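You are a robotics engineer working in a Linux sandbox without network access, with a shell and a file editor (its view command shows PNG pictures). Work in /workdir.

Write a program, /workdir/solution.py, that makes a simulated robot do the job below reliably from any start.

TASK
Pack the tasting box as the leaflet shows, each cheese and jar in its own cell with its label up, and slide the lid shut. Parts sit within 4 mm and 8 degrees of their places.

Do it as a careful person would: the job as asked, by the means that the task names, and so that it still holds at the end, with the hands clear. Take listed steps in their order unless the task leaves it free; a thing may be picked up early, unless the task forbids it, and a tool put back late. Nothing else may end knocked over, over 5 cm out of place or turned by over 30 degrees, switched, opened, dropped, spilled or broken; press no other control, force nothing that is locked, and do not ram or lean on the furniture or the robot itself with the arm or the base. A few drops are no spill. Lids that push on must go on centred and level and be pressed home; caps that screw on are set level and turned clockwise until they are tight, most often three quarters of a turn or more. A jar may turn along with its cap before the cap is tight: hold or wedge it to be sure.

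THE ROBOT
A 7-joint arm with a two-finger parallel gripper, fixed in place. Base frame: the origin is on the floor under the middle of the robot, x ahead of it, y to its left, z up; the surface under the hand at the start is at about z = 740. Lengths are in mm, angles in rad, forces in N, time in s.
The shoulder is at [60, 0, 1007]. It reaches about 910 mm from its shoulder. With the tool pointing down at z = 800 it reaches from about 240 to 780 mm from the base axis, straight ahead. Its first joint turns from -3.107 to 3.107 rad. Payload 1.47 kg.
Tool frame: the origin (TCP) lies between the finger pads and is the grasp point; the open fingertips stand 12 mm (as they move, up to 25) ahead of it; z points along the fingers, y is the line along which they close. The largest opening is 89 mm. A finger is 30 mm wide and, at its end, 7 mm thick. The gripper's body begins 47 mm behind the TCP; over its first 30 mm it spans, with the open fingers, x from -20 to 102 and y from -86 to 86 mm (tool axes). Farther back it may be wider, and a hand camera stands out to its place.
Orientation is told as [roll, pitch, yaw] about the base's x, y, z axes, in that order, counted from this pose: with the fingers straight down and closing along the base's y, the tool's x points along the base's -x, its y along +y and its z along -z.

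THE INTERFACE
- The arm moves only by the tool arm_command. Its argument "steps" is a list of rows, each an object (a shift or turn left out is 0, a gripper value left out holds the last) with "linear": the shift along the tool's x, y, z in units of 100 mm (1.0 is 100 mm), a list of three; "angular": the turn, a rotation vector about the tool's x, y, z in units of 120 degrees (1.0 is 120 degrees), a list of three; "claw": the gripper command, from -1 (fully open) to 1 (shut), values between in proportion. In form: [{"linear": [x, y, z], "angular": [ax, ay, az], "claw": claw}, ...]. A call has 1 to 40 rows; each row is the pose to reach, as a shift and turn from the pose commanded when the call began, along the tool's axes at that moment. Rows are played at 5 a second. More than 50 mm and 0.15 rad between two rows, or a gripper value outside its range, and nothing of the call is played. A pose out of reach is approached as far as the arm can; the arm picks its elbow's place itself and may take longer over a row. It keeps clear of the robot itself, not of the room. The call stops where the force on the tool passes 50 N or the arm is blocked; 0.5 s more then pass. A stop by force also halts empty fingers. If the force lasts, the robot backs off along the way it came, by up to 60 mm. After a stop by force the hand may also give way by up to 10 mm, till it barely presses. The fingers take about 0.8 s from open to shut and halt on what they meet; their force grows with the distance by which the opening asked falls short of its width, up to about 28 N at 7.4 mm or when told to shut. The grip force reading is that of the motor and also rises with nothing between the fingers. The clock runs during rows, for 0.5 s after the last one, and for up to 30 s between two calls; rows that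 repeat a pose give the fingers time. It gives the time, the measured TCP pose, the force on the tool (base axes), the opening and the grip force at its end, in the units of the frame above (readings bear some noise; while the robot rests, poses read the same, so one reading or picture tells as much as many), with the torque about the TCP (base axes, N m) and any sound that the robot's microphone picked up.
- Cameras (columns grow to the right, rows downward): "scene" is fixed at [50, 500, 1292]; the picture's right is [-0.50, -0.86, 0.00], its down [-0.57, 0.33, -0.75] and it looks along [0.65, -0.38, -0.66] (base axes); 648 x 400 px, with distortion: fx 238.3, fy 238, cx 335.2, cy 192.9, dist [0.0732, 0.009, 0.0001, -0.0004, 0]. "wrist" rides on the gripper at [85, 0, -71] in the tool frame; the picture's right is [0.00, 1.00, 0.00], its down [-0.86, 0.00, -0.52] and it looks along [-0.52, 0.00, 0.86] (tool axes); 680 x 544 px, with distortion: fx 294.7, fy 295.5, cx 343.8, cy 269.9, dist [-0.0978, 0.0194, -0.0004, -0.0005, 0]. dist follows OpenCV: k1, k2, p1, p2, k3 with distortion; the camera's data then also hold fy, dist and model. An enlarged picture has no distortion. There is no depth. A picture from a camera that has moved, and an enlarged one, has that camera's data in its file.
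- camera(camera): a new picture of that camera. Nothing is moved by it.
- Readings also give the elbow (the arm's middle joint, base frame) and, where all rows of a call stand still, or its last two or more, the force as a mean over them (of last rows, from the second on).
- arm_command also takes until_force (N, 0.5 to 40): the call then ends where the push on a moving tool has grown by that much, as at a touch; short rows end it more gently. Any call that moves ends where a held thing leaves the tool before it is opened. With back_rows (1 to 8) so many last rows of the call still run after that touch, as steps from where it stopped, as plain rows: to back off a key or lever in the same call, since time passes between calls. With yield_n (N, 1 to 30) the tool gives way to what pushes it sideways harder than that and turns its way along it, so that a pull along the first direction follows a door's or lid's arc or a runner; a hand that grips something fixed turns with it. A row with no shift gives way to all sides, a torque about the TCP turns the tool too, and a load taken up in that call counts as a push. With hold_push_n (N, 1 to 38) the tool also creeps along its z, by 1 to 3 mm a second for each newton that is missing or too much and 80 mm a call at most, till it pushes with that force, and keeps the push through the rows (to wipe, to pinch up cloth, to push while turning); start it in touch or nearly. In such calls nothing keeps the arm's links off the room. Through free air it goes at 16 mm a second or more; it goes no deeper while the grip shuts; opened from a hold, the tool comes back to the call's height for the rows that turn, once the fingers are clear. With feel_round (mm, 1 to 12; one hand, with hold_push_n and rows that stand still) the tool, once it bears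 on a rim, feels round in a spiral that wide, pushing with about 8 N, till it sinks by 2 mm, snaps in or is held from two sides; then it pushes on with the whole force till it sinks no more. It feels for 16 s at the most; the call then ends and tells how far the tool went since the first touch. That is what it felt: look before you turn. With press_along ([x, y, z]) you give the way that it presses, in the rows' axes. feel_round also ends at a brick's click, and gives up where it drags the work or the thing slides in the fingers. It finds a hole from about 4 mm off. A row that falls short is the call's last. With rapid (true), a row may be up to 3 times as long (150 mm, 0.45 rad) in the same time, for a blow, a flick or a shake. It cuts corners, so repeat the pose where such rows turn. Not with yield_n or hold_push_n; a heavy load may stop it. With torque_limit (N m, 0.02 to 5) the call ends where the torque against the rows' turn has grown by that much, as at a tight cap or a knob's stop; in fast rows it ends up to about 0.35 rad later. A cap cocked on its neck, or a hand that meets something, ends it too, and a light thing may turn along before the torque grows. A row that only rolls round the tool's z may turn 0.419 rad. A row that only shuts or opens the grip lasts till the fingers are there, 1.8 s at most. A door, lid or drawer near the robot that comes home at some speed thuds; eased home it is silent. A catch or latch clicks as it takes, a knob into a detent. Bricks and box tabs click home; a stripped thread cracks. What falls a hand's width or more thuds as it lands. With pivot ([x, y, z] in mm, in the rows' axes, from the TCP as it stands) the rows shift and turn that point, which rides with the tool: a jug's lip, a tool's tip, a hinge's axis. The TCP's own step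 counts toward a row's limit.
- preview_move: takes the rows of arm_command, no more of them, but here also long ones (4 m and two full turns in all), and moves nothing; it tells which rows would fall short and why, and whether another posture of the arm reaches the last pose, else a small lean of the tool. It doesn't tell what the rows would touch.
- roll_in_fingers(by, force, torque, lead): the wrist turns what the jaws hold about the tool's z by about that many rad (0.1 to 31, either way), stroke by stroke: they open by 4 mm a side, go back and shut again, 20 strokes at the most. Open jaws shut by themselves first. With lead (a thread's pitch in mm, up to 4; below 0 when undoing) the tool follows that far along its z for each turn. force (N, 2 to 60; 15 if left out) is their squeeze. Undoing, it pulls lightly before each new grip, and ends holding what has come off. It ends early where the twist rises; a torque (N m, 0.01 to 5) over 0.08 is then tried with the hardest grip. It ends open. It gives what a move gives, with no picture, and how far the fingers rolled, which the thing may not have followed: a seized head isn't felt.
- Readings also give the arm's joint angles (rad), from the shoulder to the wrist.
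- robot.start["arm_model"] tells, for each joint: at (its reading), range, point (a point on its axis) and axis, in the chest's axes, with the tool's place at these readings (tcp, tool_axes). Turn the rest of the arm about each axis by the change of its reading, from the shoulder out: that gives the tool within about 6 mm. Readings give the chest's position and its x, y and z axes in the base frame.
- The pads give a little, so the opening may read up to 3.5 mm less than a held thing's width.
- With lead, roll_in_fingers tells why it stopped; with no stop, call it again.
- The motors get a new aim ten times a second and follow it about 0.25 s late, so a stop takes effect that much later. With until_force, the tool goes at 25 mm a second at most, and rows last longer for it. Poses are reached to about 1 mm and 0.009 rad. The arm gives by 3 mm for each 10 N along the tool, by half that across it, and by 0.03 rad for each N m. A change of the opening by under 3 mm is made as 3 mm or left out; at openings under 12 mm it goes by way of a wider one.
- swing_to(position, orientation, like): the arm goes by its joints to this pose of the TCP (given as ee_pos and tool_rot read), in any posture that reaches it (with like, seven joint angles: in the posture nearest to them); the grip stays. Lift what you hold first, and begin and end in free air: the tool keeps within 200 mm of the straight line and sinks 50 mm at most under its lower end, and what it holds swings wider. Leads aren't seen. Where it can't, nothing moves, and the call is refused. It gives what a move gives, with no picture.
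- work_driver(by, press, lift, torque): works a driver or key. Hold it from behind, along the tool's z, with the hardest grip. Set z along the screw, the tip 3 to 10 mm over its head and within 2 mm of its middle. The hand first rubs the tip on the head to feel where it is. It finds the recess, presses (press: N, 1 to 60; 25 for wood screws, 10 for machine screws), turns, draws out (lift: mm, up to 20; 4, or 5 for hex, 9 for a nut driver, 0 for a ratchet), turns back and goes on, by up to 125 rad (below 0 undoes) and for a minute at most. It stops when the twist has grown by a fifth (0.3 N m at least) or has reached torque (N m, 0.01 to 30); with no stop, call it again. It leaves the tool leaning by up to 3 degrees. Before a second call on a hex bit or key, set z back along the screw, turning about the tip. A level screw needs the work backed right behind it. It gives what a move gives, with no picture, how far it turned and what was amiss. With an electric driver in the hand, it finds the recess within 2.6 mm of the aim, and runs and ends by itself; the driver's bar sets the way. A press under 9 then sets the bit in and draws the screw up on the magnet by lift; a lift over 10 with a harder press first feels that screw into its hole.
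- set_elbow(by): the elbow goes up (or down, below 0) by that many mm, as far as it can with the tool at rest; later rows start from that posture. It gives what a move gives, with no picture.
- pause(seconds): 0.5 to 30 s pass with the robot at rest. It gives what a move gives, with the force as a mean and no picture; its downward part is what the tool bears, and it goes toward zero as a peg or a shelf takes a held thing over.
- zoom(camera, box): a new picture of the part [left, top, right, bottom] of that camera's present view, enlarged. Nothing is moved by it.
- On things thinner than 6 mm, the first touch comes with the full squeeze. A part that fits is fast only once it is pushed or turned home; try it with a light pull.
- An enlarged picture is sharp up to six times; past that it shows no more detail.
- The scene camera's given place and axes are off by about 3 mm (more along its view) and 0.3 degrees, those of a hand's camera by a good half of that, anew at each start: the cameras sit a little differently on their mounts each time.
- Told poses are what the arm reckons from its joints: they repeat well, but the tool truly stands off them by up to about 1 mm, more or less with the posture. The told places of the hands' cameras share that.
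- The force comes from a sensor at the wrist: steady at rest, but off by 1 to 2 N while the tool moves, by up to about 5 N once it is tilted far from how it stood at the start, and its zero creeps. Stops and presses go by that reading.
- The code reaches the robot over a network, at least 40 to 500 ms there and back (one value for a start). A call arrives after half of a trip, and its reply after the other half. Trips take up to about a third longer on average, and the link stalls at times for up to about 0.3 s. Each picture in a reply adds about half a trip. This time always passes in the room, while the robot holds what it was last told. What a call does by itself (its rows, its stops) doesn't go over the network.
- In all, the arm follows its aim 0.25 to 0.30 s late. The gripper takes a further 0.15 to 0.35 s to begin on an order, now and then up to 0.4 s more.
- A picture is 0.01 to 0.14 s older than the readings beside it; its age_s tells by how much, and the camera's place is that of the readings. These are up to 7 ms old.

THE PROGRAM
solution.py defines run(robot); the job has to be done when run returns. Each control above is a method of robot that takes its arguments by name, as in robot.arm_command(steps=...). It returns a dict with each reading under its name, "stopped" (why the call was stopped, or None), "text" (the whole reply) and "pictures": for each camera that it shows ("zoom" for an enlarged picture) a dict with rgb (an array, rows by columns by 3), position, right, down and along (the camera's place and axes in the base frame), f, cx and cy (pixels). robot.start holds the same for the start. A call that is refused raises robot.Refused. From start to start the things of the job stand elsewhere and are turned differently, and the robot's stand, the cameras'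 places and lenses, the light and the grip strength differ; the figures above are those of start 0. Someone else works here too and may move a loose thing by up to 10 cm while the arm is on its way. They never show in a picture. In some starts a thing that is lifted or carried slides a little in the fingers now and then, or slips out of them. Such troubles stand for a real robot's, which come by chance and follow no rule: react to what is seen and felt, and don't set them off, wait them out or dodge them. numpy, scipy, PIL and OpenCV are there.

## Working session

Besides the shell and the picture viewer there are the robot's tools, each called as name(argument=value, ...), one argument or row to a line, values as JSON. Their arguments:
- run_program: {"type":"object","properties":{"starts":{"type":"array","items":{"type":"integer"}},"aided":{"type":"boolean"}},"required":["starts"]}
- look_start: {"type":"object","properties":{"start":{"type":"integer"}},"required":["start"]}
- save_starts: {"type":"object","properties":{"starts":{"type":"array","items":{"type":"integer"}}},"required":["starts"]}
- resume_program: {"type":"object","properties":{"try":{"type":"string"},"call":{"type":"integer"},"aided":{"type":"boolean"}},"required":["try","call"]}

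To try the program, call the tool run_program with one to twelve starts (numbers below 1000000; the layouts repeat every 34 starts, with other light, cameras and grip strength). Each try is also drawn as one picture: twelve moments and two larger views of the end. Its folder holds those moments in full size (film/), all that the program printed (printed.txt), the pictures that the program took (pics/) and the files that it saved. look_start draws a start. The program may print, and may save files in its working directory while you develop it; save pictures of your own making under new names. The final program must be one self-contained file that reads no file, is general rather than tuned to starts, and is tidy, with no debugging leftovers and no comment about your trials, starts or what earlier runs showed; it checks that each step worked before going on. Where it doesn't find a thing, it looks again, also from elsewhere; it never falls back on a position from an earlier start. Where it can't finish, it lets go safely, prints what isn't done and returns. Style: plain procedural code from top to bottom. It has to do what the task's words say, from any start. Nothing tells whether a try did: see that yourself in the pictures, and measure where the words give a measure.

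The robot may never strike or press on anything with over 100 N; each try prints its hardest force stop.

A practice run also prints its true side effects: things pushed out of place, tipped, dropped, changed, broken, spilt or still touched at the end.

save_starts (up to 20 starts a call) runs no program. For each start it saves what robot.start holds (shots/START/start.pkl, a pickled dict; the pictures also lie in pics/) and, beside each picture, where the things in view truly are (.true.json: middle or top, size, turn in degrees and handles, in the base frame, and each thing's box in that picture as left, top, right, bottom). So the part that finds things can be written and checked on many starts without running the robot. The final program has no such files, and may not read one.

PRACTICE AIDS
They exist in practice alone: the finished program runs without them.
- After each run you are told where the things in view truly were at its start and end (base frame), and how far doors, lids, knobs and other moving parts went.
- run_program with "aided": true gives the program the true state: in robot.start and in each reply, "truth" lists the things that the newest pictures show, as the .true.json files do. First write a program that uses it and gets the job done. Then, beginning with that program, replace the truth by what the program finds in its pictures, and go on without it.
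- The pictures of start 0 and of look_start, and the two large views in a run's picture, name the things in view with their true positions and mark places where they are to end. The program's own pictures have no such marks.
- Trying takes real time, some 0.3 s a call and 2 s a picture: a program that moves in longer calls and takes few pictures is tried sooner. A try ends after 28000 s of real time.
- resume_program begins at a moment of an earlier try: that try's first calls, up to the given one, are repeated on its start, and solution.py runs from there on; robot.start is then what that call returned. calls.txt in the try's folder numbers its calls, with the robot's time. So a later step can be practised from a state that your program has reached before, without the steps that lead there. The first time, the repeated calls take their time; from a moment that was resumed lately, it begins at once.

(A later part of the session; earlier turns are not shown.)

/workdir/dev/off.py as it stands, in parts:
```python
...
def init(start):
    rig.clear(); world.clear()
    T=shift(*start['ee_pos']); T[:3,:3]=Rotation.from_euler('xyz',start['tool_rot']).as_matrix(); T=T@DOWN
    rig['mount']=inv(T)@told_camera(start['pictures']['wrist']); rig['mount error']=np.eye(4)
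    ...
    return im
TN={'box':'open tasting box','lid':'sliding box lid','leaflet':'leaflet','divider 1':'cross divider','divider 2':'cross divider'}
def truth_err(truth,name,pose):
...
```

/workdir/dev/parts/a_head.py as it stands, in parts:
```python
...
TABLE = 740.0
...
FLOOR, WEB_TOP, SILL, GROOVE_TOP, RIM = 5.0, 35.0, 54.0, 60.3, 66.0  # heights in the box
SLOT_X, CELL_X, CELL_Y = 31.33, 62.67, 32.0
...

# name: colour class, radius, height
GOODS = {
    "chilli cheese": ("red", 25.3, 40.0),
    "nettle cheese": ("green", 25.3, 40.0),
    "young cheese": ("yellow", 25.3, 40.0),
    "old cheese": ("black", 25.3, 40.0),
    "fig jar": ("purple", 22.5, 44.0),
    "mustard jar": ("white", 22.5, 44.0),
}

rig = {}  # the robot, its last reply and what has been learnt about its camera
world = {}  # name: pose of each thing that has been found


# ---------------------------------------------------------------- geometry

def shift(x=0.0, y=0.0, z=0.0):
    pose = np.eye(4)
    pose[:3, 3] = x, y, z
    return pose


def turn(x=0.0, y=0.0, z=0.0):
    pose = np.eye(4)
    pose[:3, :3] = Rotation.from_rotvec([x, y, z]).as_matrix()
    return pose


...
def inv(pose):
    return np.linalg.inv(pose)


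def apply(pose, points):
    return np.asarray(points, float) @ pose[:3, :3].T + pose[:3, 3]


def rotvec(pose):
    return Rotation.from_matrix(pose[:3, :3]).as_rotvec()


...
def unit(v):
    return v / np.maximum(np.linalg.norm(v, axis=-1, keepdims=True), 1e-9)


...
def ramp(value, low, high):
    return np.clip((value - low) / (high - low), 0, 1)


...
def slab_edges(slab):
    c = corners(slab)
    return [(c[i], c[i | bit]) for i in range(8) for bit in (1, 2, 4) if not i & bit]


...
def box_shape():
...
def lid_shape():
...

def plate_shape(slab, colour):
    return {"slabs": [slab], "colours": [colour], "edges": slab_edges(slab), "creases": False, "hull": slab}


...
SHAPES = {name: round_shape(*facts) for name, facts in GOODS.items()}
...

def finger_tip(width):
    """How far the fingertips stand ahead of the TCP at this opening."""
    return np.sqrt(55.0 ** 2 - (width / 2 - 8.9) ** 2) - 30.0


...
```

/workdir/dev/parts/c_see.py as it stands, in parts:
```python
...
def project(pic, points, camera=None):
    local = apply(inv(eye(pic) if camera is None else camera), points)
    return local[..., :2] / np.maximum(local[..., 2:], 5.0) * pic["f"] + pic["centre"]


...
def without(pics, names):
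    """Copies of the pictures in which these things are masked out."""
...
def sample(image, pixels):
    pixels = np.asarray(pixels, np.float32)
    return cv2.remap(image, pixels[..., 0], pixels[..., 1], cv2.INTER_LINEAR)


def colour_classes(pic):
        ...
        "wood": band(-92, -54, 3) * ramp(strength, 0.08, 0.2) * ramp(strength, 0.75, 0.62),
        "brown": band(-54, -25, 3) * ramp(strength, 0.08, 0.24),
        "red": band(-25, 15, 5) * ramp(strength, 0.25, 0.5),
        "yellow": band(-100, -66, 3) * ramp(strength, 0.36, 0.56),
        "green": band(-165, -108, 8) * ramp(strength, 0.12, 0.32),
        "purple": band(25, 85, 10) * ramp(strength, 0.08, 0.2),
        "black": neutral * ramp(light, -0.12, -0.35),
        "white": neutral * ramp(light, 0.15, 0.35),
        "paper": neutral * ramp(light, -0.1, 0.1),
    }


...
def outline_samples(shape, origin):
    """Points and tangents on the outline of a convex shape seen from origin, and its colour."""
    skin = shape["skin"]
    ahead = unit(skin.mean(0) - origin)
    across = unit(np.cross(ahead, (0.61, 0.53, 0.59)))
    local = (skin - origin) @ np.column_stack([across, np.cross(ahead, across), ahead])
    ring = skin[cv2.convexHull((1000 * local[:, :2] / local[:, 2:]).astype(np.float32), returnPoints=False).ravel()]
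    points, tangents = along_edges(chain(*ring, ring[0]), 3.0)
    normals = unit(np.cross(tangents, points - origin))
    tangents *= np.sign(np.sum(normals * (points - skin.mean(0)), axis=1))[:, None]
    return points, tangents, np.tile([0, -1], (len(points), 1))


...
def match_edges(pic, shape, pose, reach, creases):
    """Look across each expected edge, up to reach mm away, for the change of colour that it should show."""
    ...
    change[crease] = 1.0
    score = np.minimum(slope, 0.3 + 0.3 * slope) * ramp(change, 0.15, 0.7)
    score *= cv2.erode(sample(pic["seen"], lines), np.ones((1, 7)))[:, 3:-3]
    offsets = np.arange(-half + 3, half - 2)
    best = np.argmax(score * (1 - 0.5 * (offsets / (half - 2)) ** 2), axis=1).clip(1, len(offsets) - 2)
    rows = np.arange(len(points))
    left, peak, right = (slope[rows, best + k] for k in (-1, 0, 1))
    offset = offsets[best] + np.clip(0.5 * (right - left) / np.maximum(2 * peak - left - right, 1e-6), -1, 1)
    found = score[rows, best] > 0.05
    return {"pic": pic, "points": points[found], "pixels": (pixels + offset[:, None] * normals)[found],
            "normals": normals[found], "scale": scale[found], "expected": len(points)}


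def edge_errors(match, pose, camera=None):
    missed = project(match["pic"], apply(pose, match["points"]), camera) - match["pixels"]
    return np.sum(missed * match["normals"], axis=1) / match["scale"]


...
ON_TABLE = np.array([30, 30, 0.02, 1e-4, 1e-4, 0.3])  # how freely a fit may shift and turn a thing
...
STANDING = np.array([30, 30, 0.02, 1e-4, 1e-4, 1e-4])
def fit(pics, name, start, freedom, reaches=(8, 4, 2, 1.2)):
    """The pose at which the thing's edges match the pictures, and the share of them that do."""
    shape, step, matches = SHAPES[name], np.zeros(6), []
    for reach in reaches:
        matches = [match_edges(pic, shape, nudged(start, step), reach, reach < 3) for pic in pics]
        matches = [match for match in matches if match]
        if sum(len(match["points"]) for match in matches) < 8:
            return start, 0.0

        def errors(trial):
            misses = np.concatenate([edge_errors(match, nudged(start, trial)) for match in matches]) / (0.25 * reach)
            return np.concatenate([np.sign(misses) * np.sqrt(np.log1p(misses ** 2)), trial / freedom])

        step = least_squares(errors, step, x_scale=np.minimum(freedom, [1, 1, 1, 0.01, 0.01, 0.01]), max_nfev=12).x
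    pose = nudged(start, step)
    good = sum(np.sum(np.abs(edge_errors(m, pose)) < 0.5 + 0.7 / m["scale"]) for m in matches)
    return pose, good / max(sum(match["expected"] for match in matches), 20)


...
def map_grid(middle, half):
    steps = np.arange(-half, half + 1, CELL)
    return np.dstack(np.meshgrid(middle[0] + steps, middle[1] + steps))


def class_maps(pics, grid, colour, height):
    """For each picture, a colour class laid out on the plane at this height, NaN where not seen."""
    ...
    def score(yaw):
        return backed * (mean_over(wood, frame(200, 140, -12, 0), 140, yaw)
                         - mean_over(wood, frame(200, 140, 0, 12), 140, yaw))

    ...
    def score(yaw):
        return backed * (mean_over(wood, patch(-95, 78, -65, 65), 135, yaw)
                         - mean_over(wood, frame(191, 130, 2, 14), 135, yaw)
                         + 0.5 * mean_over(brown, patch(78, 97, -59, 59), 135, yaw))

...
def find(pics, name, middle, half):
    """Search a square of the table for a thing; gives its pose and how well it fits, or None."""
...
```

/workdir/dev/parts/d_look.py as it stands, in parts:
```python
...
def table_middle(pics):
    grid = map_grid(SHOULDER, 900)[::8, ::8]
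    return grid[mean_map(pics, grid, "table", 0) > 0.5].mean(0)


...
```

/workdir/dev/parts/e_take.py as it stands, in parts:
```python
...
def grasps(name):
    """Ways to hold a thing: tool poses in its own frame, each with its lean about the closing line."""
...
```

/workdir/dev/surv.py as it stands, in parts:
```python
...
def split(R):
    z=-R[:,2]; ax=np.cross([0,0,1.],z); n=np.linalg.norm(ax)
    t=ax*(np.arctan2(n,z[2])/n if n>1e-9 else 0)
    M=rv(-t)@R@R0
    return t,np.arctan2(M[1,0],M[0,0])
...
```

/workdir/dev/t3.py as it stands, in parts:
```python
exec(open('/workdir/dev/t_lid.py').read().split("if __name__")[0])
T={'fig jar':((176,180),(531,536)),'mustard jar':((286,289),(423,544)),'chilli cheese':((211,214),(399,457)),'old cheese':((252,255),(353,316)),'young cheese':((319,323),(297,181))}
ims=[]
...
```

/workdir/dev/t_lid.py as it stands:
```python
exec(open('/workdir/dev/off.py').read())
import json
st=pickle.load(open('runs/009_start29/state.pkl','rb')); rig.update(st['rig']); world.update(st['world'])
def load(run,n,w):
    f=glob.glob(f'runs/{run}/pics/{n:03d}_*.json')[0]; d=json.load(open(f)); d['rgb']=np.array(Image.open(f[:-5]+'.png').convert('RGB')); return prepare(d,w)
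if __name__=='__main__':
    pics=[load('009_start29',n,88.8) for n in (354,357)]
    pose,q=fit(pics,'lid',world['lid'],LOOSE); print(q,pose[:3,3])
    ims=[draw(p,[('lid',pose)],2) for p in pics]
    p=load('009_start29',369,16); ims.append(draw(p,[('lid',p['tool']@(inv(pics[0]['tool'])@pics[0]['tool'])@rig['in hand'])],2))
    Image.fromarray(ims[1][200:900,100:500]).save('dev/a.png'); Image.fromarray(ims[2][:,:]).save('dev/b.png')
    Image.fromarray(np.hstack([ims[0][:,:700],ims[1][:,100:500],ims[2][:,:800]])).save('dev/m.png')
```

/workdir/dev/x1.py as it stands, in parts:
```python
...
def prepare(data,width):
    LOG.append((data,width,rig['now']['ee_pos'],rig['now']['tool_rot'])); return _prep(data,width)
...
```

View /workdir/dev/m.png

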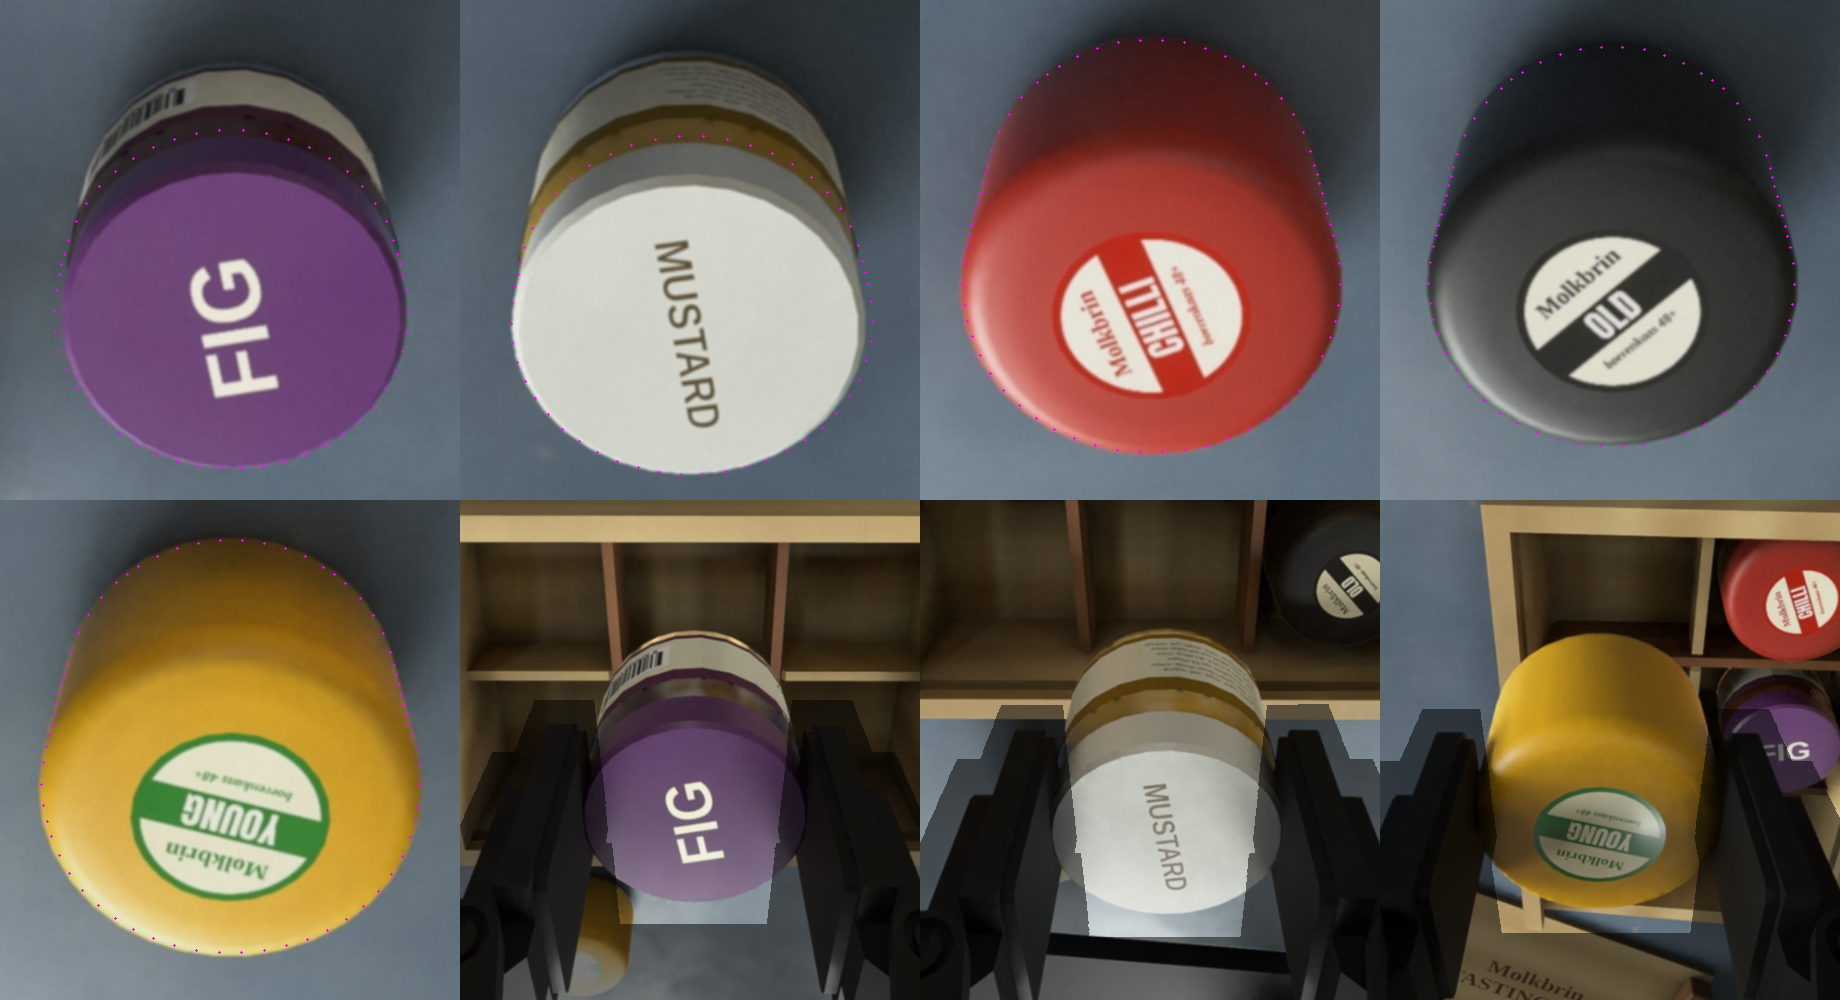

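```bash
cd /workdir; cat > dev/t4.py <<'E'
exec(open('/workdir/dev/t_lid.py').read().split("if __name__")[0])
T={'fig jar':((176,180),(531,536)),'mustard jar':((286,289),(423,544)),'chilli cheese':((211,214),(399,457)),'nettle cheese':((143,146),(271,488)),'old cheese':((252,255),(353,316)),'young cheese':((319,323),(297,181))}
def circle(pics,c,z,r0,r1,sign=None):
    # strongest edge along radial lines, fit circle
    out=[]
    for p in pics:
        a=np.linspace(0,2*np.pi,72,endpoint=False); r=np.arange(r0,r1,.05)
        P=np.stack([c[0]+np.outer(np.cos(a),r),c[1]+np.outer(np.sin(a),r),np.full((72,len(r)),TABLE+z)],-1)
        g=sample(p['rgb'],project(p,P)); g=cv2.GaussianBlur(g,(13,1),3); d=np.diff(g,axis=1)
        s=np.linalg.norm(d,axis=2) if sign is None else sign*d.sum(2)
        rr=r[s.argmax(1)]; f=least_squares(lambda x:x[0]+x[1]*np.cos(a)+x[2]*np.sin(a)-rr,[np.median(rr),0,0],loss='cauchy',f_scale=.1)
        out.append((f.x.round(2).tolist(),round(float(np.median(abs(f.fun))),2)))
    return out
for name,(ns,xy) in T.items():
    pics=[load('009_start29',n,88.8) for n in ns]
    pose,q=fit(pics,name,shift(*xy,TABLE),STANDING); c=pose[:2,3]
    if 'cheese' in name: print(name,'label',circle(pics,c,40,9,14,-1))
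    else: print(name,'top',circle(pics,c,44,19,23,-1))
    best=[]
    def prof(P):
        ar=np.linspace(0,2*np.pi,48,endpoint=False); SHAPES[name]['skin']=np.array([(r*np.cos(a),r*np.sin(a),z) for r,z in P for a in ar])
    arc=np.linspace(0,np.pi/2,5)
    cands=[((R,e),[(R-e+e*np.cos(a),z+s*e*np.sin(a)) for a in arc for z,s in((e,-1),(40-e,1))]) for R in(25,25.25,25.5,25.75) for e in(5,6,7,8,9)] if 'cheese' in name else [((R,h,c_),[(R,44-h),(R,44-c_),(R-c_,44)]) for R in(21.25,21.5,21.75,22) for h in(8,9,10,11) for c_ in (.8,1.3)]
    if name in('old cheese','young cheese'): continue
    for key,P in cands:
        prof(P); ps,q=fit(pics,name,pose,STANDING,(2,1.2)); ms=[match_edges(p,SHAPES[name],ps,1.2,True) for p in pics]
        e=np.concatenate([edge_errors(m,ps) for m in ms]); best.append((round(float(np.mean(np.minimum(abs(e),.6))),3),key,len(e),ps[:2,3].round(1).tolist()))
    print('  ',sorted(best)[:3])
E
python3 dev/t4.py
```

```text
fig jar top [([21.23, -0.37, -0.5], 0.1), ([21.16, -0.31, -0.57], 0.09)]
   [(0.091, (22, 11, 1.3), 107, [530.9, 535.5]), (0.095, (22, 10, 0.8), 107, [531.1, 535.7]), (0.115, (22, 10, 1.3), 103, [531.0, 535.6])]
mustard jar top [([21.78, -0.22, -0.0], 0.08), ([21.08, -0.74, -0.11], 0.08)]
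   [(0.174, (22, 10, 1.3), 72, [423.0, 544.6]), (0.182, (22, 11, 0.8), 74, [423.2, 544.8]), (0.187, (22, 11, 1.3), 77, [423.0, 544.5])]
chilli cheese label [([11.74, -0.04, -0.07], 0.02), ([11.73, -0.04, 0.04], 0.02)]
   [(0.102, (25.25, 5), 137, [399.8, 458.1]), (0.118, (25.5, 6), 133, [399.7, 457.9]), (0.161, (25.5, 5), 137, [399.8, 458.0])]
nettle cheese label [([11.74, 0.11, 0.08], 0.02), ([11.74, -0.02, 0.32], 0.02)]
   [(0.168, (25.25, 5), 135, [271.3, 488.4]), (0.201, (25.5, 6), 132, [271.3, 488.2]), (0.222, (25.5, 5), 136, [271.3, 488.4])]
old cheese label [([11.76, -0.0, 0.12], 0.02), ([11.74, 0.44, 0.34], 0.02)]
young cheese label [([11.73, -0.39, -0.19], 0.02), ([11.72, -0.23, -0.01], 0.01)]
```

```bash
cd /workdir
python3 - <<'E'
p='/workdir/dev/parts/a_head.py'; s=open(p).read()
a=s.index('# name: colour class'); b=s.index('rig = {}')
s=s[:a]+'''# name: colour class, radius, height
GOODS = {
    "chilli cheese": ("red", 25.25, 40.0),
    "nettle cheese": ("green", 25.25, 40.0),
    "young cheese": ("yellow", 25.25, 40.0),
    "old cheese": ("black", 25.25, 40.0),
    "fig jar": ("purple", 21.9, 44.0),
    "mustard jar": ("white", 21.9, 44.0),
}
LABEL_RADIUS = 11.74  # of the white disc on a cheese
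DIVIDERS = ("first divider", "second divider")

# The leaflet's steps: the dividers, the back row, the front row. name: x and y in the box
PLAN = {
    "first divider": (SLOT_X, 0), "second divider": (-SLOT_X, 0),
    "fig jar": (0, CELL_Y), "chilli cheese": (-CELL_X, CELL_Y), "nettle cheese": (CELL_X, CELL_Y),
    "mustard jar": (0, -CELL_Y), "young cheese": (-CELL_X, -CELL_Y), "old cheese": (CELL_X, -CELL_Y),
}

'''+s[b:]
a=s.index('def plate_shape'); b=s.index('def finger_tip')
s=s[:a]+'''def plate_shape(slab, colour, shown_from=0):
    """A plate, known by its edges above some height."""
    edges = [(np.maximum(a, (-999, -999, shown_from)), b) for a, b in slab_edges(slab) if b[2] >= shown_from]
    return {"slabs": [slab], "colours": [colour], "edges": edges, "creases": False, "hull": slab}


def circle(radius, z, count=48):
    around = np.linspace(0, 2 * np.pi, count, endpoint=False)
    return np.column_stack([radius * np.cos(around), radius * np.sin(around), np.full(count, z)])


def round_shape(name):
    """A cheese is known by its rounded outline and its label, a jar by the outline of its cap."""
    colour, radius, height = GOODS[name]
    shape = {"hull": (-radius, radius, -radius, radius, 0, height), "colours": [colour, "light"]}
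    if "jar" in name:
        profile = [(radius, height - 10.3), (radius, height - 0.9), (radius - 0.9, height)]
        shape["colours"] = ["light" if colour == "white" else colour]
    else:
        profile = [(radius - 5 + 5 * np.cos(a), z + way * 5 * np.sin(a)) for a in np.linspace(0, np.pi / 2, 4)
                   for z, way in ((5, -1), (height - 5, 1))]
        shape["label"] = circle(LABEL_RADIUS, height)
    shape["skin"] = np.vstack([circle(*level) for level in profile])
    return shape


SHEET = turn(x=-np.radians(27.0))  # the leaflet's sheet leans back from its bottom edge
SHAPES = {name: round_shape(name) for name in GOODS}
SHAPES.update({name: plate_shape((-2, 2, -61, 61, 0, 30), "brown", 14) for name in DIVIDERS})
SHAPES.update(box=box_shape(), lid=lid_shape(), leaflet=plate_shape((-210, 210, 0, 1, 0, 297), "paper"))


'''+s[b:]
open(p,'w').write(s)

p='/workdir/dev/parts/c_see.py'; s=open(p).read()
s=s.replace('''        "paper": neutral * ramp(light, -0.1, 0.1),
''','''        "paper": neutral * ramp(light, -0.1, 0.1),
        "light": 1.8 * light,
''')
s=s.replace('''    """Points and tangents on the outline of a convex shape seen from origin, and its colour."""''','''    """Points and tangents on the outline of a round thing seen from origin, and on its label if that shows."""''')
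s=s.replace('''    return points, tangents, np.tile([0, -1], (len(points), 1))
''','''    sides = np.tile([0, -1], (len(points), 1))
    if "label" in shape and origin[2] > shape["hull"][5] + 0.15 * np.linalg.norm(origin):
        label = shape["label"]
        return (np.vstack([points, label]), np.vstack([tangents, unit(np.cross(label, (0, 0, 1)))]),
                np.vstack([sides, np.tile([1, -1], (len(label), 1))]))
    return points, tangents, sides
''')
s=s.replace('''            "normals": normals[found], "scale": scale[found], "expected": len(points)}''','''            "normals": normals[found], "scale": scale[found], "telling": telling[found], "expected": telling.sum()}''')
s=s.replace('''    found = score[rows, best] > 0.05
''','''    found = score[rows, best] > 0.05
    telling = names[:, 0] == "light" if "label" in shape else np.ones(len(points), bool)
''')
s=s.replace('''    good = sum(np.sum(np.abs(edge_errors(m, pose)) < 0.5 + 0.7 / m["scale"]) for m in matches)
    return pose, good / max(sum(match["expected"] for match in matches), 20)''','''    good = sum(np.sum((np.abs(edge_errors(m, pose)) < 0.5 + 0.7 / m["scale"]) & m["telling"]) for m in matches)
    return pose, good / max(sum(match["expected"] for match in matches), 20)''')
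open(p,'w').write(s)
E
sed -i "s/'divider 1':'cross divider','divider 2':'cross divider'/'first divider':'cross divider','second divider':'cross divider'/" dev/off.py
cat > dev/t3.py <<'E'
exec(open('/workdir/dev/t_lid.py').read().split("if __name__")[0])
T={'fig jar':((176,180),(531,536)),'mustard jar':((286,289),(423,544)),'chilli cheese':((211,214),(399,457)),'old cheese':((252,255),(353,316)),'young cheese':((319,323),(297,181))}
for name,(ns,xy) in T.items():
    pics=[load('009_start29',n,88.8) for n in ns]
    for p in pics:
        pose,q=fit([p],name,shift(xy[0]+5,xy[1]-4,TABLE),STANDING); p2,q2=fit([p],name,pose,np.array([9,9,9,1e-4,1e-4,1e-4]),(2,1.2)); print(name,round(q,2),pose[:3,3].round(1),round(q2,2),p2[:3,3].round(1))
for name,n,w in (('fig jar',196,43.1),('mustard jar',305,43.1),('young cheese',339,49.3),('chilli cheese',230,47.3),('old cheese',272,50.4)):
    p=load('009_start29',n,w); H=[h for l,h in grasps(name) if l==0][0]
    pose,q=fit([p],name,p['tool']@inv(H),np.array([9,9,6,.05,.05,1e-4]),(6,3,1.5,.8)); d=inv(p['tool'])@pose
    print('in hand',name,round(q,2),(apply(d,[0,0,30])-apply(inv(H),[0,0,30])).round(2),np.degrees(rotvec(d@H)).round(1))
B=world['box']
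for n,names in ((240,['fig jar','chilli cheese']),(282,['fig jar','old cheese']),(315,['mustard jar','old cheese']),(348,list(GOODS))):
    p=load('009_start29',n,54); b,q=fit([p],'box',B,ON_TABLE)
    for name in names:
        S=b@shift(*PLAN[name],FLOOR); pose,q=fit([p],name,S,STANDING); p2,q2=fit([p],name,pose,np.array([9,9,9,1e-4,1e-4,1e-4]),(2,1.2)); print(n,name,round(q,2),(inv(S)@pose)[:3,3].round(1),(inv(S)@p2)[:3,3].round(1))
E
python3 dev/t3.py; cat dev/t_surv.py
```

```text
fig jar 0.94 [531.1 535.7 740. ] 0.91 [531.3 535.8 740.8]
fig jar 0.96 [531.  535.7 740. ] 0.96 [531.2 535.8 740.5]
mustard jar 0.94 [423.3 544.6 740. ] 0.94 [423.6 545.  741.2]
mustard jar 0.91 [423.1 544.9 740. ] 0.87 [423.2 545.1 740.5]
chilli cheese 0.85 [399.8 457.9 740. ] 0.85 [400.  458.3 741.3]
chilli cheese 0.88 [399.8 458.1 740. ] 0.88 [399.9 458.3 740.5]
old cheese 0.85 [353.1 316.3 740. ] 0.85 [353.4 316.5 740.7]
old cheese 0.85 [353.7 316.6 740. ] 0.85 [353.8 316.7 740.3]
young cheese 0.85 [297.6 180.8 740. ] 0.85 [298.2 181.2 741.8]
young cheese 0.83 [297.8 181.1 740. ] 0.85 [298.1 181.3 740.7]
in hand fig jar 0.97 [-0.65  0.05 -0.4 ] [ 0.4 -4.4  0. ]
in hand mustard jar 0.83 [-1.02  0.24 -0.85] [-0.1  0.1  0. ]
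in hand young cheese 0.73 [-0.79  0.63 -0.55] [ 0.1  0.5 -0. ]
in hand chilli cheese 0.85 [-0.85  0.71  0.56] [-1.4 -0.7 -0.1]
in hand old cheese 0.77 [-0.81  0.35  0.2 ] [-0.4  0.5 -0. ]
240 fig jar 0.85 [-0.8  2.9  0. ] [-1.   2.9  0.2]
240 chilli cheese 0.85 [-0.2 -0.1  0. ] [-1.6 -0.1  2.7]
282 fig jar 0.98 [-0.9  3.4  0. ] [-1.2  2.9  1.8]
282 old cheese 0.85 [-0.   1.8  0. ] [-1.9  2.4  4. ]
315 mustard jar 0.93 [-1.1  0.1  0. ] [-1.2  1.2  2. ]
315 old cheese 0.85 [-0.2  1.8  0. ] [-1.6  4.   3.4]
348 chilli cheese 0.85 [-0.   0.1  0. ] [-1.6 -0.5  2.8]
348 nettle cheese 0.0 [0. 0. 0.] [0. 0. 0.]
348 young cheese 0.83 [7.3 1.  0. ] [5.9 1.2 2.7]
348 old cheese 0.88 [0.4 2.1 0. ] [-3.8  2.3  3.2]
348 fig jar 0.65 [-1.4  3.8 -0. ] [ 1.   5.1 -3.1]
348 mustard jar 0.91 [-0.9 -0.1  0. ] [-2.8  0.1  2.3]
exec(open('dev/off.py').read())
for s in map(int,sys.argv[1:]):
    o=pickle.load(open(f'runs/007_start{s}/surv.pkl','rb')); init(o['start']); t0=time.time()
    pics=[prepare(v,88.8) for v in o['views']]
    mid=np.mean([t['centre'] for t in o['truth']],0)
    print('start',s)
    for name in ['box','leaflet','lid',*DIVIDERS,*GOODS]:
        pose,q=find(without(pics,list(world)),name,mid,600)
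        if pose is not None: world[name]=pose
        e=truth_err(o['truth'],name,pose)
        if name in('leaflet','lid','box') or e is None or np.abs(e[0]).max()>3.5 or q<.5: print('  ',name,round(q,2),e)
    print('  t',round(time.time()-t0,1))
    Image.fromarray(np.hstack([draw(p,world.items()) for p in pics])).save(f'dev/g/s{s}.png')
```

```bash
cd /workdir; cat > dev/t5.py <<'E'
exec(open('dev/off.py').read())
ims=[]; W={}
for s in range(12):
    o=pickle.load(open(f'runs/007_start{s}/surv.pkl','rb')); init(o['start'])
    pics=[prepare(v,88.8) for v in o['views']]
    for name in ['box','leaflet','lid',*DIVIDERS,*GOODS]:
        pose,q=find(without(pics,list(world)),name,table_middle(pics),750)
        if pose is not None: world[name]=pose
        e=truth_err(o['truth'],name,pose)
        if q<.5 or (e is not None and name!='leaflet' and np.abs(e[0]).max()>4): print(s,name,round(q,2),e)
    W[s]=dict(world)
    grid=map_grid((560,220),650)[:,70:-100]
    maps=class_maps(without(pics,['box']),grid,'table',0)
    bare=np.nan_to_num(maps).max(0); im=np.dstack([bare,bare,np.where(np.isfinite(maps).any(0),bare,.6)])
    ims.append((im*255).astype('u1').transpose(1,0,2)[::-1,::-1])
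pickle.dump(W,open('dev/worlds.pkl','wb'))
Image.fromarray(np.vstack([np.hstack(ims[i:i+4]) for i in (0,4,8)])).save('dev/m.png')
E
python3 dev/t5.py
```

```text
0 second divider 0.42 (array([-0.6, -1.7, -0. ]), 0.0, 0.0)
1 lid 0.59 (array([ 0.5,  0.1, -4.5]), -0.5, -0.0)
1 first divider 0.39 (array([-1.3, -2.9, -0. ]), -0.6, 0.0)
1 second divider 0.37 (array([ 0.1,  2.2, -0. ]), -0.8, 0.0)
2 leaflet 0.47 None
2 lid 0.86 (array([ 2.5, -1.8, -7.2]), -0.0, -1.0)
3 leaflet 0.36 None
3 chilli cheese 0.51 (array([-0. ,  5.1,  0. ]), 0.0, 0.0)
3 nettle cheese 0.6 (array([1.2, 4.6, 0. ]), 0.0, 0.0)
3 fig jar 0.46 (array([-1.1,  1.4, -0. ]), 0.0, 0.0)
3 mustard jar 0.67 (array([0.3, 4.3, 0. ]), 0.0, 0.0)
4 second divider 0.35 (array([ 3.5,  3.2, -0. ]), 1.5, 0.0)
5 first divider 0.59 (array([-0.8, -7.3, -0. ]), 3.1, 0.0)
5 second divider 0.58 (array([-0.7, -9.1, -0. ]), -0.5, 0.0)
5 chilli cheese 0.69 (array([-0.5, -4.5, -0. ]), 0.0, 0.0)
5 nettle cheese 0.68 (array([-0.1, -5. , -0. ]), 0.0, 0.0)
5 young cheese 0.74 (array([ 0.2, -5.4, -0. ]), 0.0, 0.0)
5 fig jar 0.65 (array([ 1.3, -5.3, -0. ]), 0.0, 0.0)
5 mustard jar 0.73 (array([ 0.5, -5.5, -0. ]), 0.0, 0.0)
6 first divider 0.48 (array([-3.3,  1.1, -0. ]), 2.6, 0.0)
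6 second divider 0.35 (array([-10.9,  18. ,  -0. ]), 0.8, 0.0)
8 first divider 0.74 (array([-2.4, -6.5, -0. ]), -0.9, 0.0)
8 second divider 0.67 (array([-2. , -6.1, -0. ]), -0.6, 0.0)
9 lid 0.87 (array([1.1, 0.3, 4.3]), 0.5, -0.0)
9 young cheese 0.8 (array([0.1, 4.7, 0. ]), 0.0, 0.0)
9 fig jar 0.64 (array([-1. ,  4.1,  0. ]), 0.0, 0.0)
10 leaflet 0.41 (array([  1.,  92., 133.]), np.float64(-0.4))
10 lid 0.75 (array([ 4.8, -0.3,  2.9]), 0.2, 3.8)
10 chilli cheese 0.69 (array([ 1.8,  4.5, -0. ]), 0.0, 0.0)
10 old cheese 0.58 (array([ 2.9,  4.5, -0. ]), 0.0, 0.0)
10 mustard jar 0.93 (array([3.2, 4.3, 0. ]), 0.0, 0.0)
11 leaflet 0.48 None
11 old cheese 0.48 (array([ 1.4,  1.3, -0. ]), 0.0, 0.0)
```

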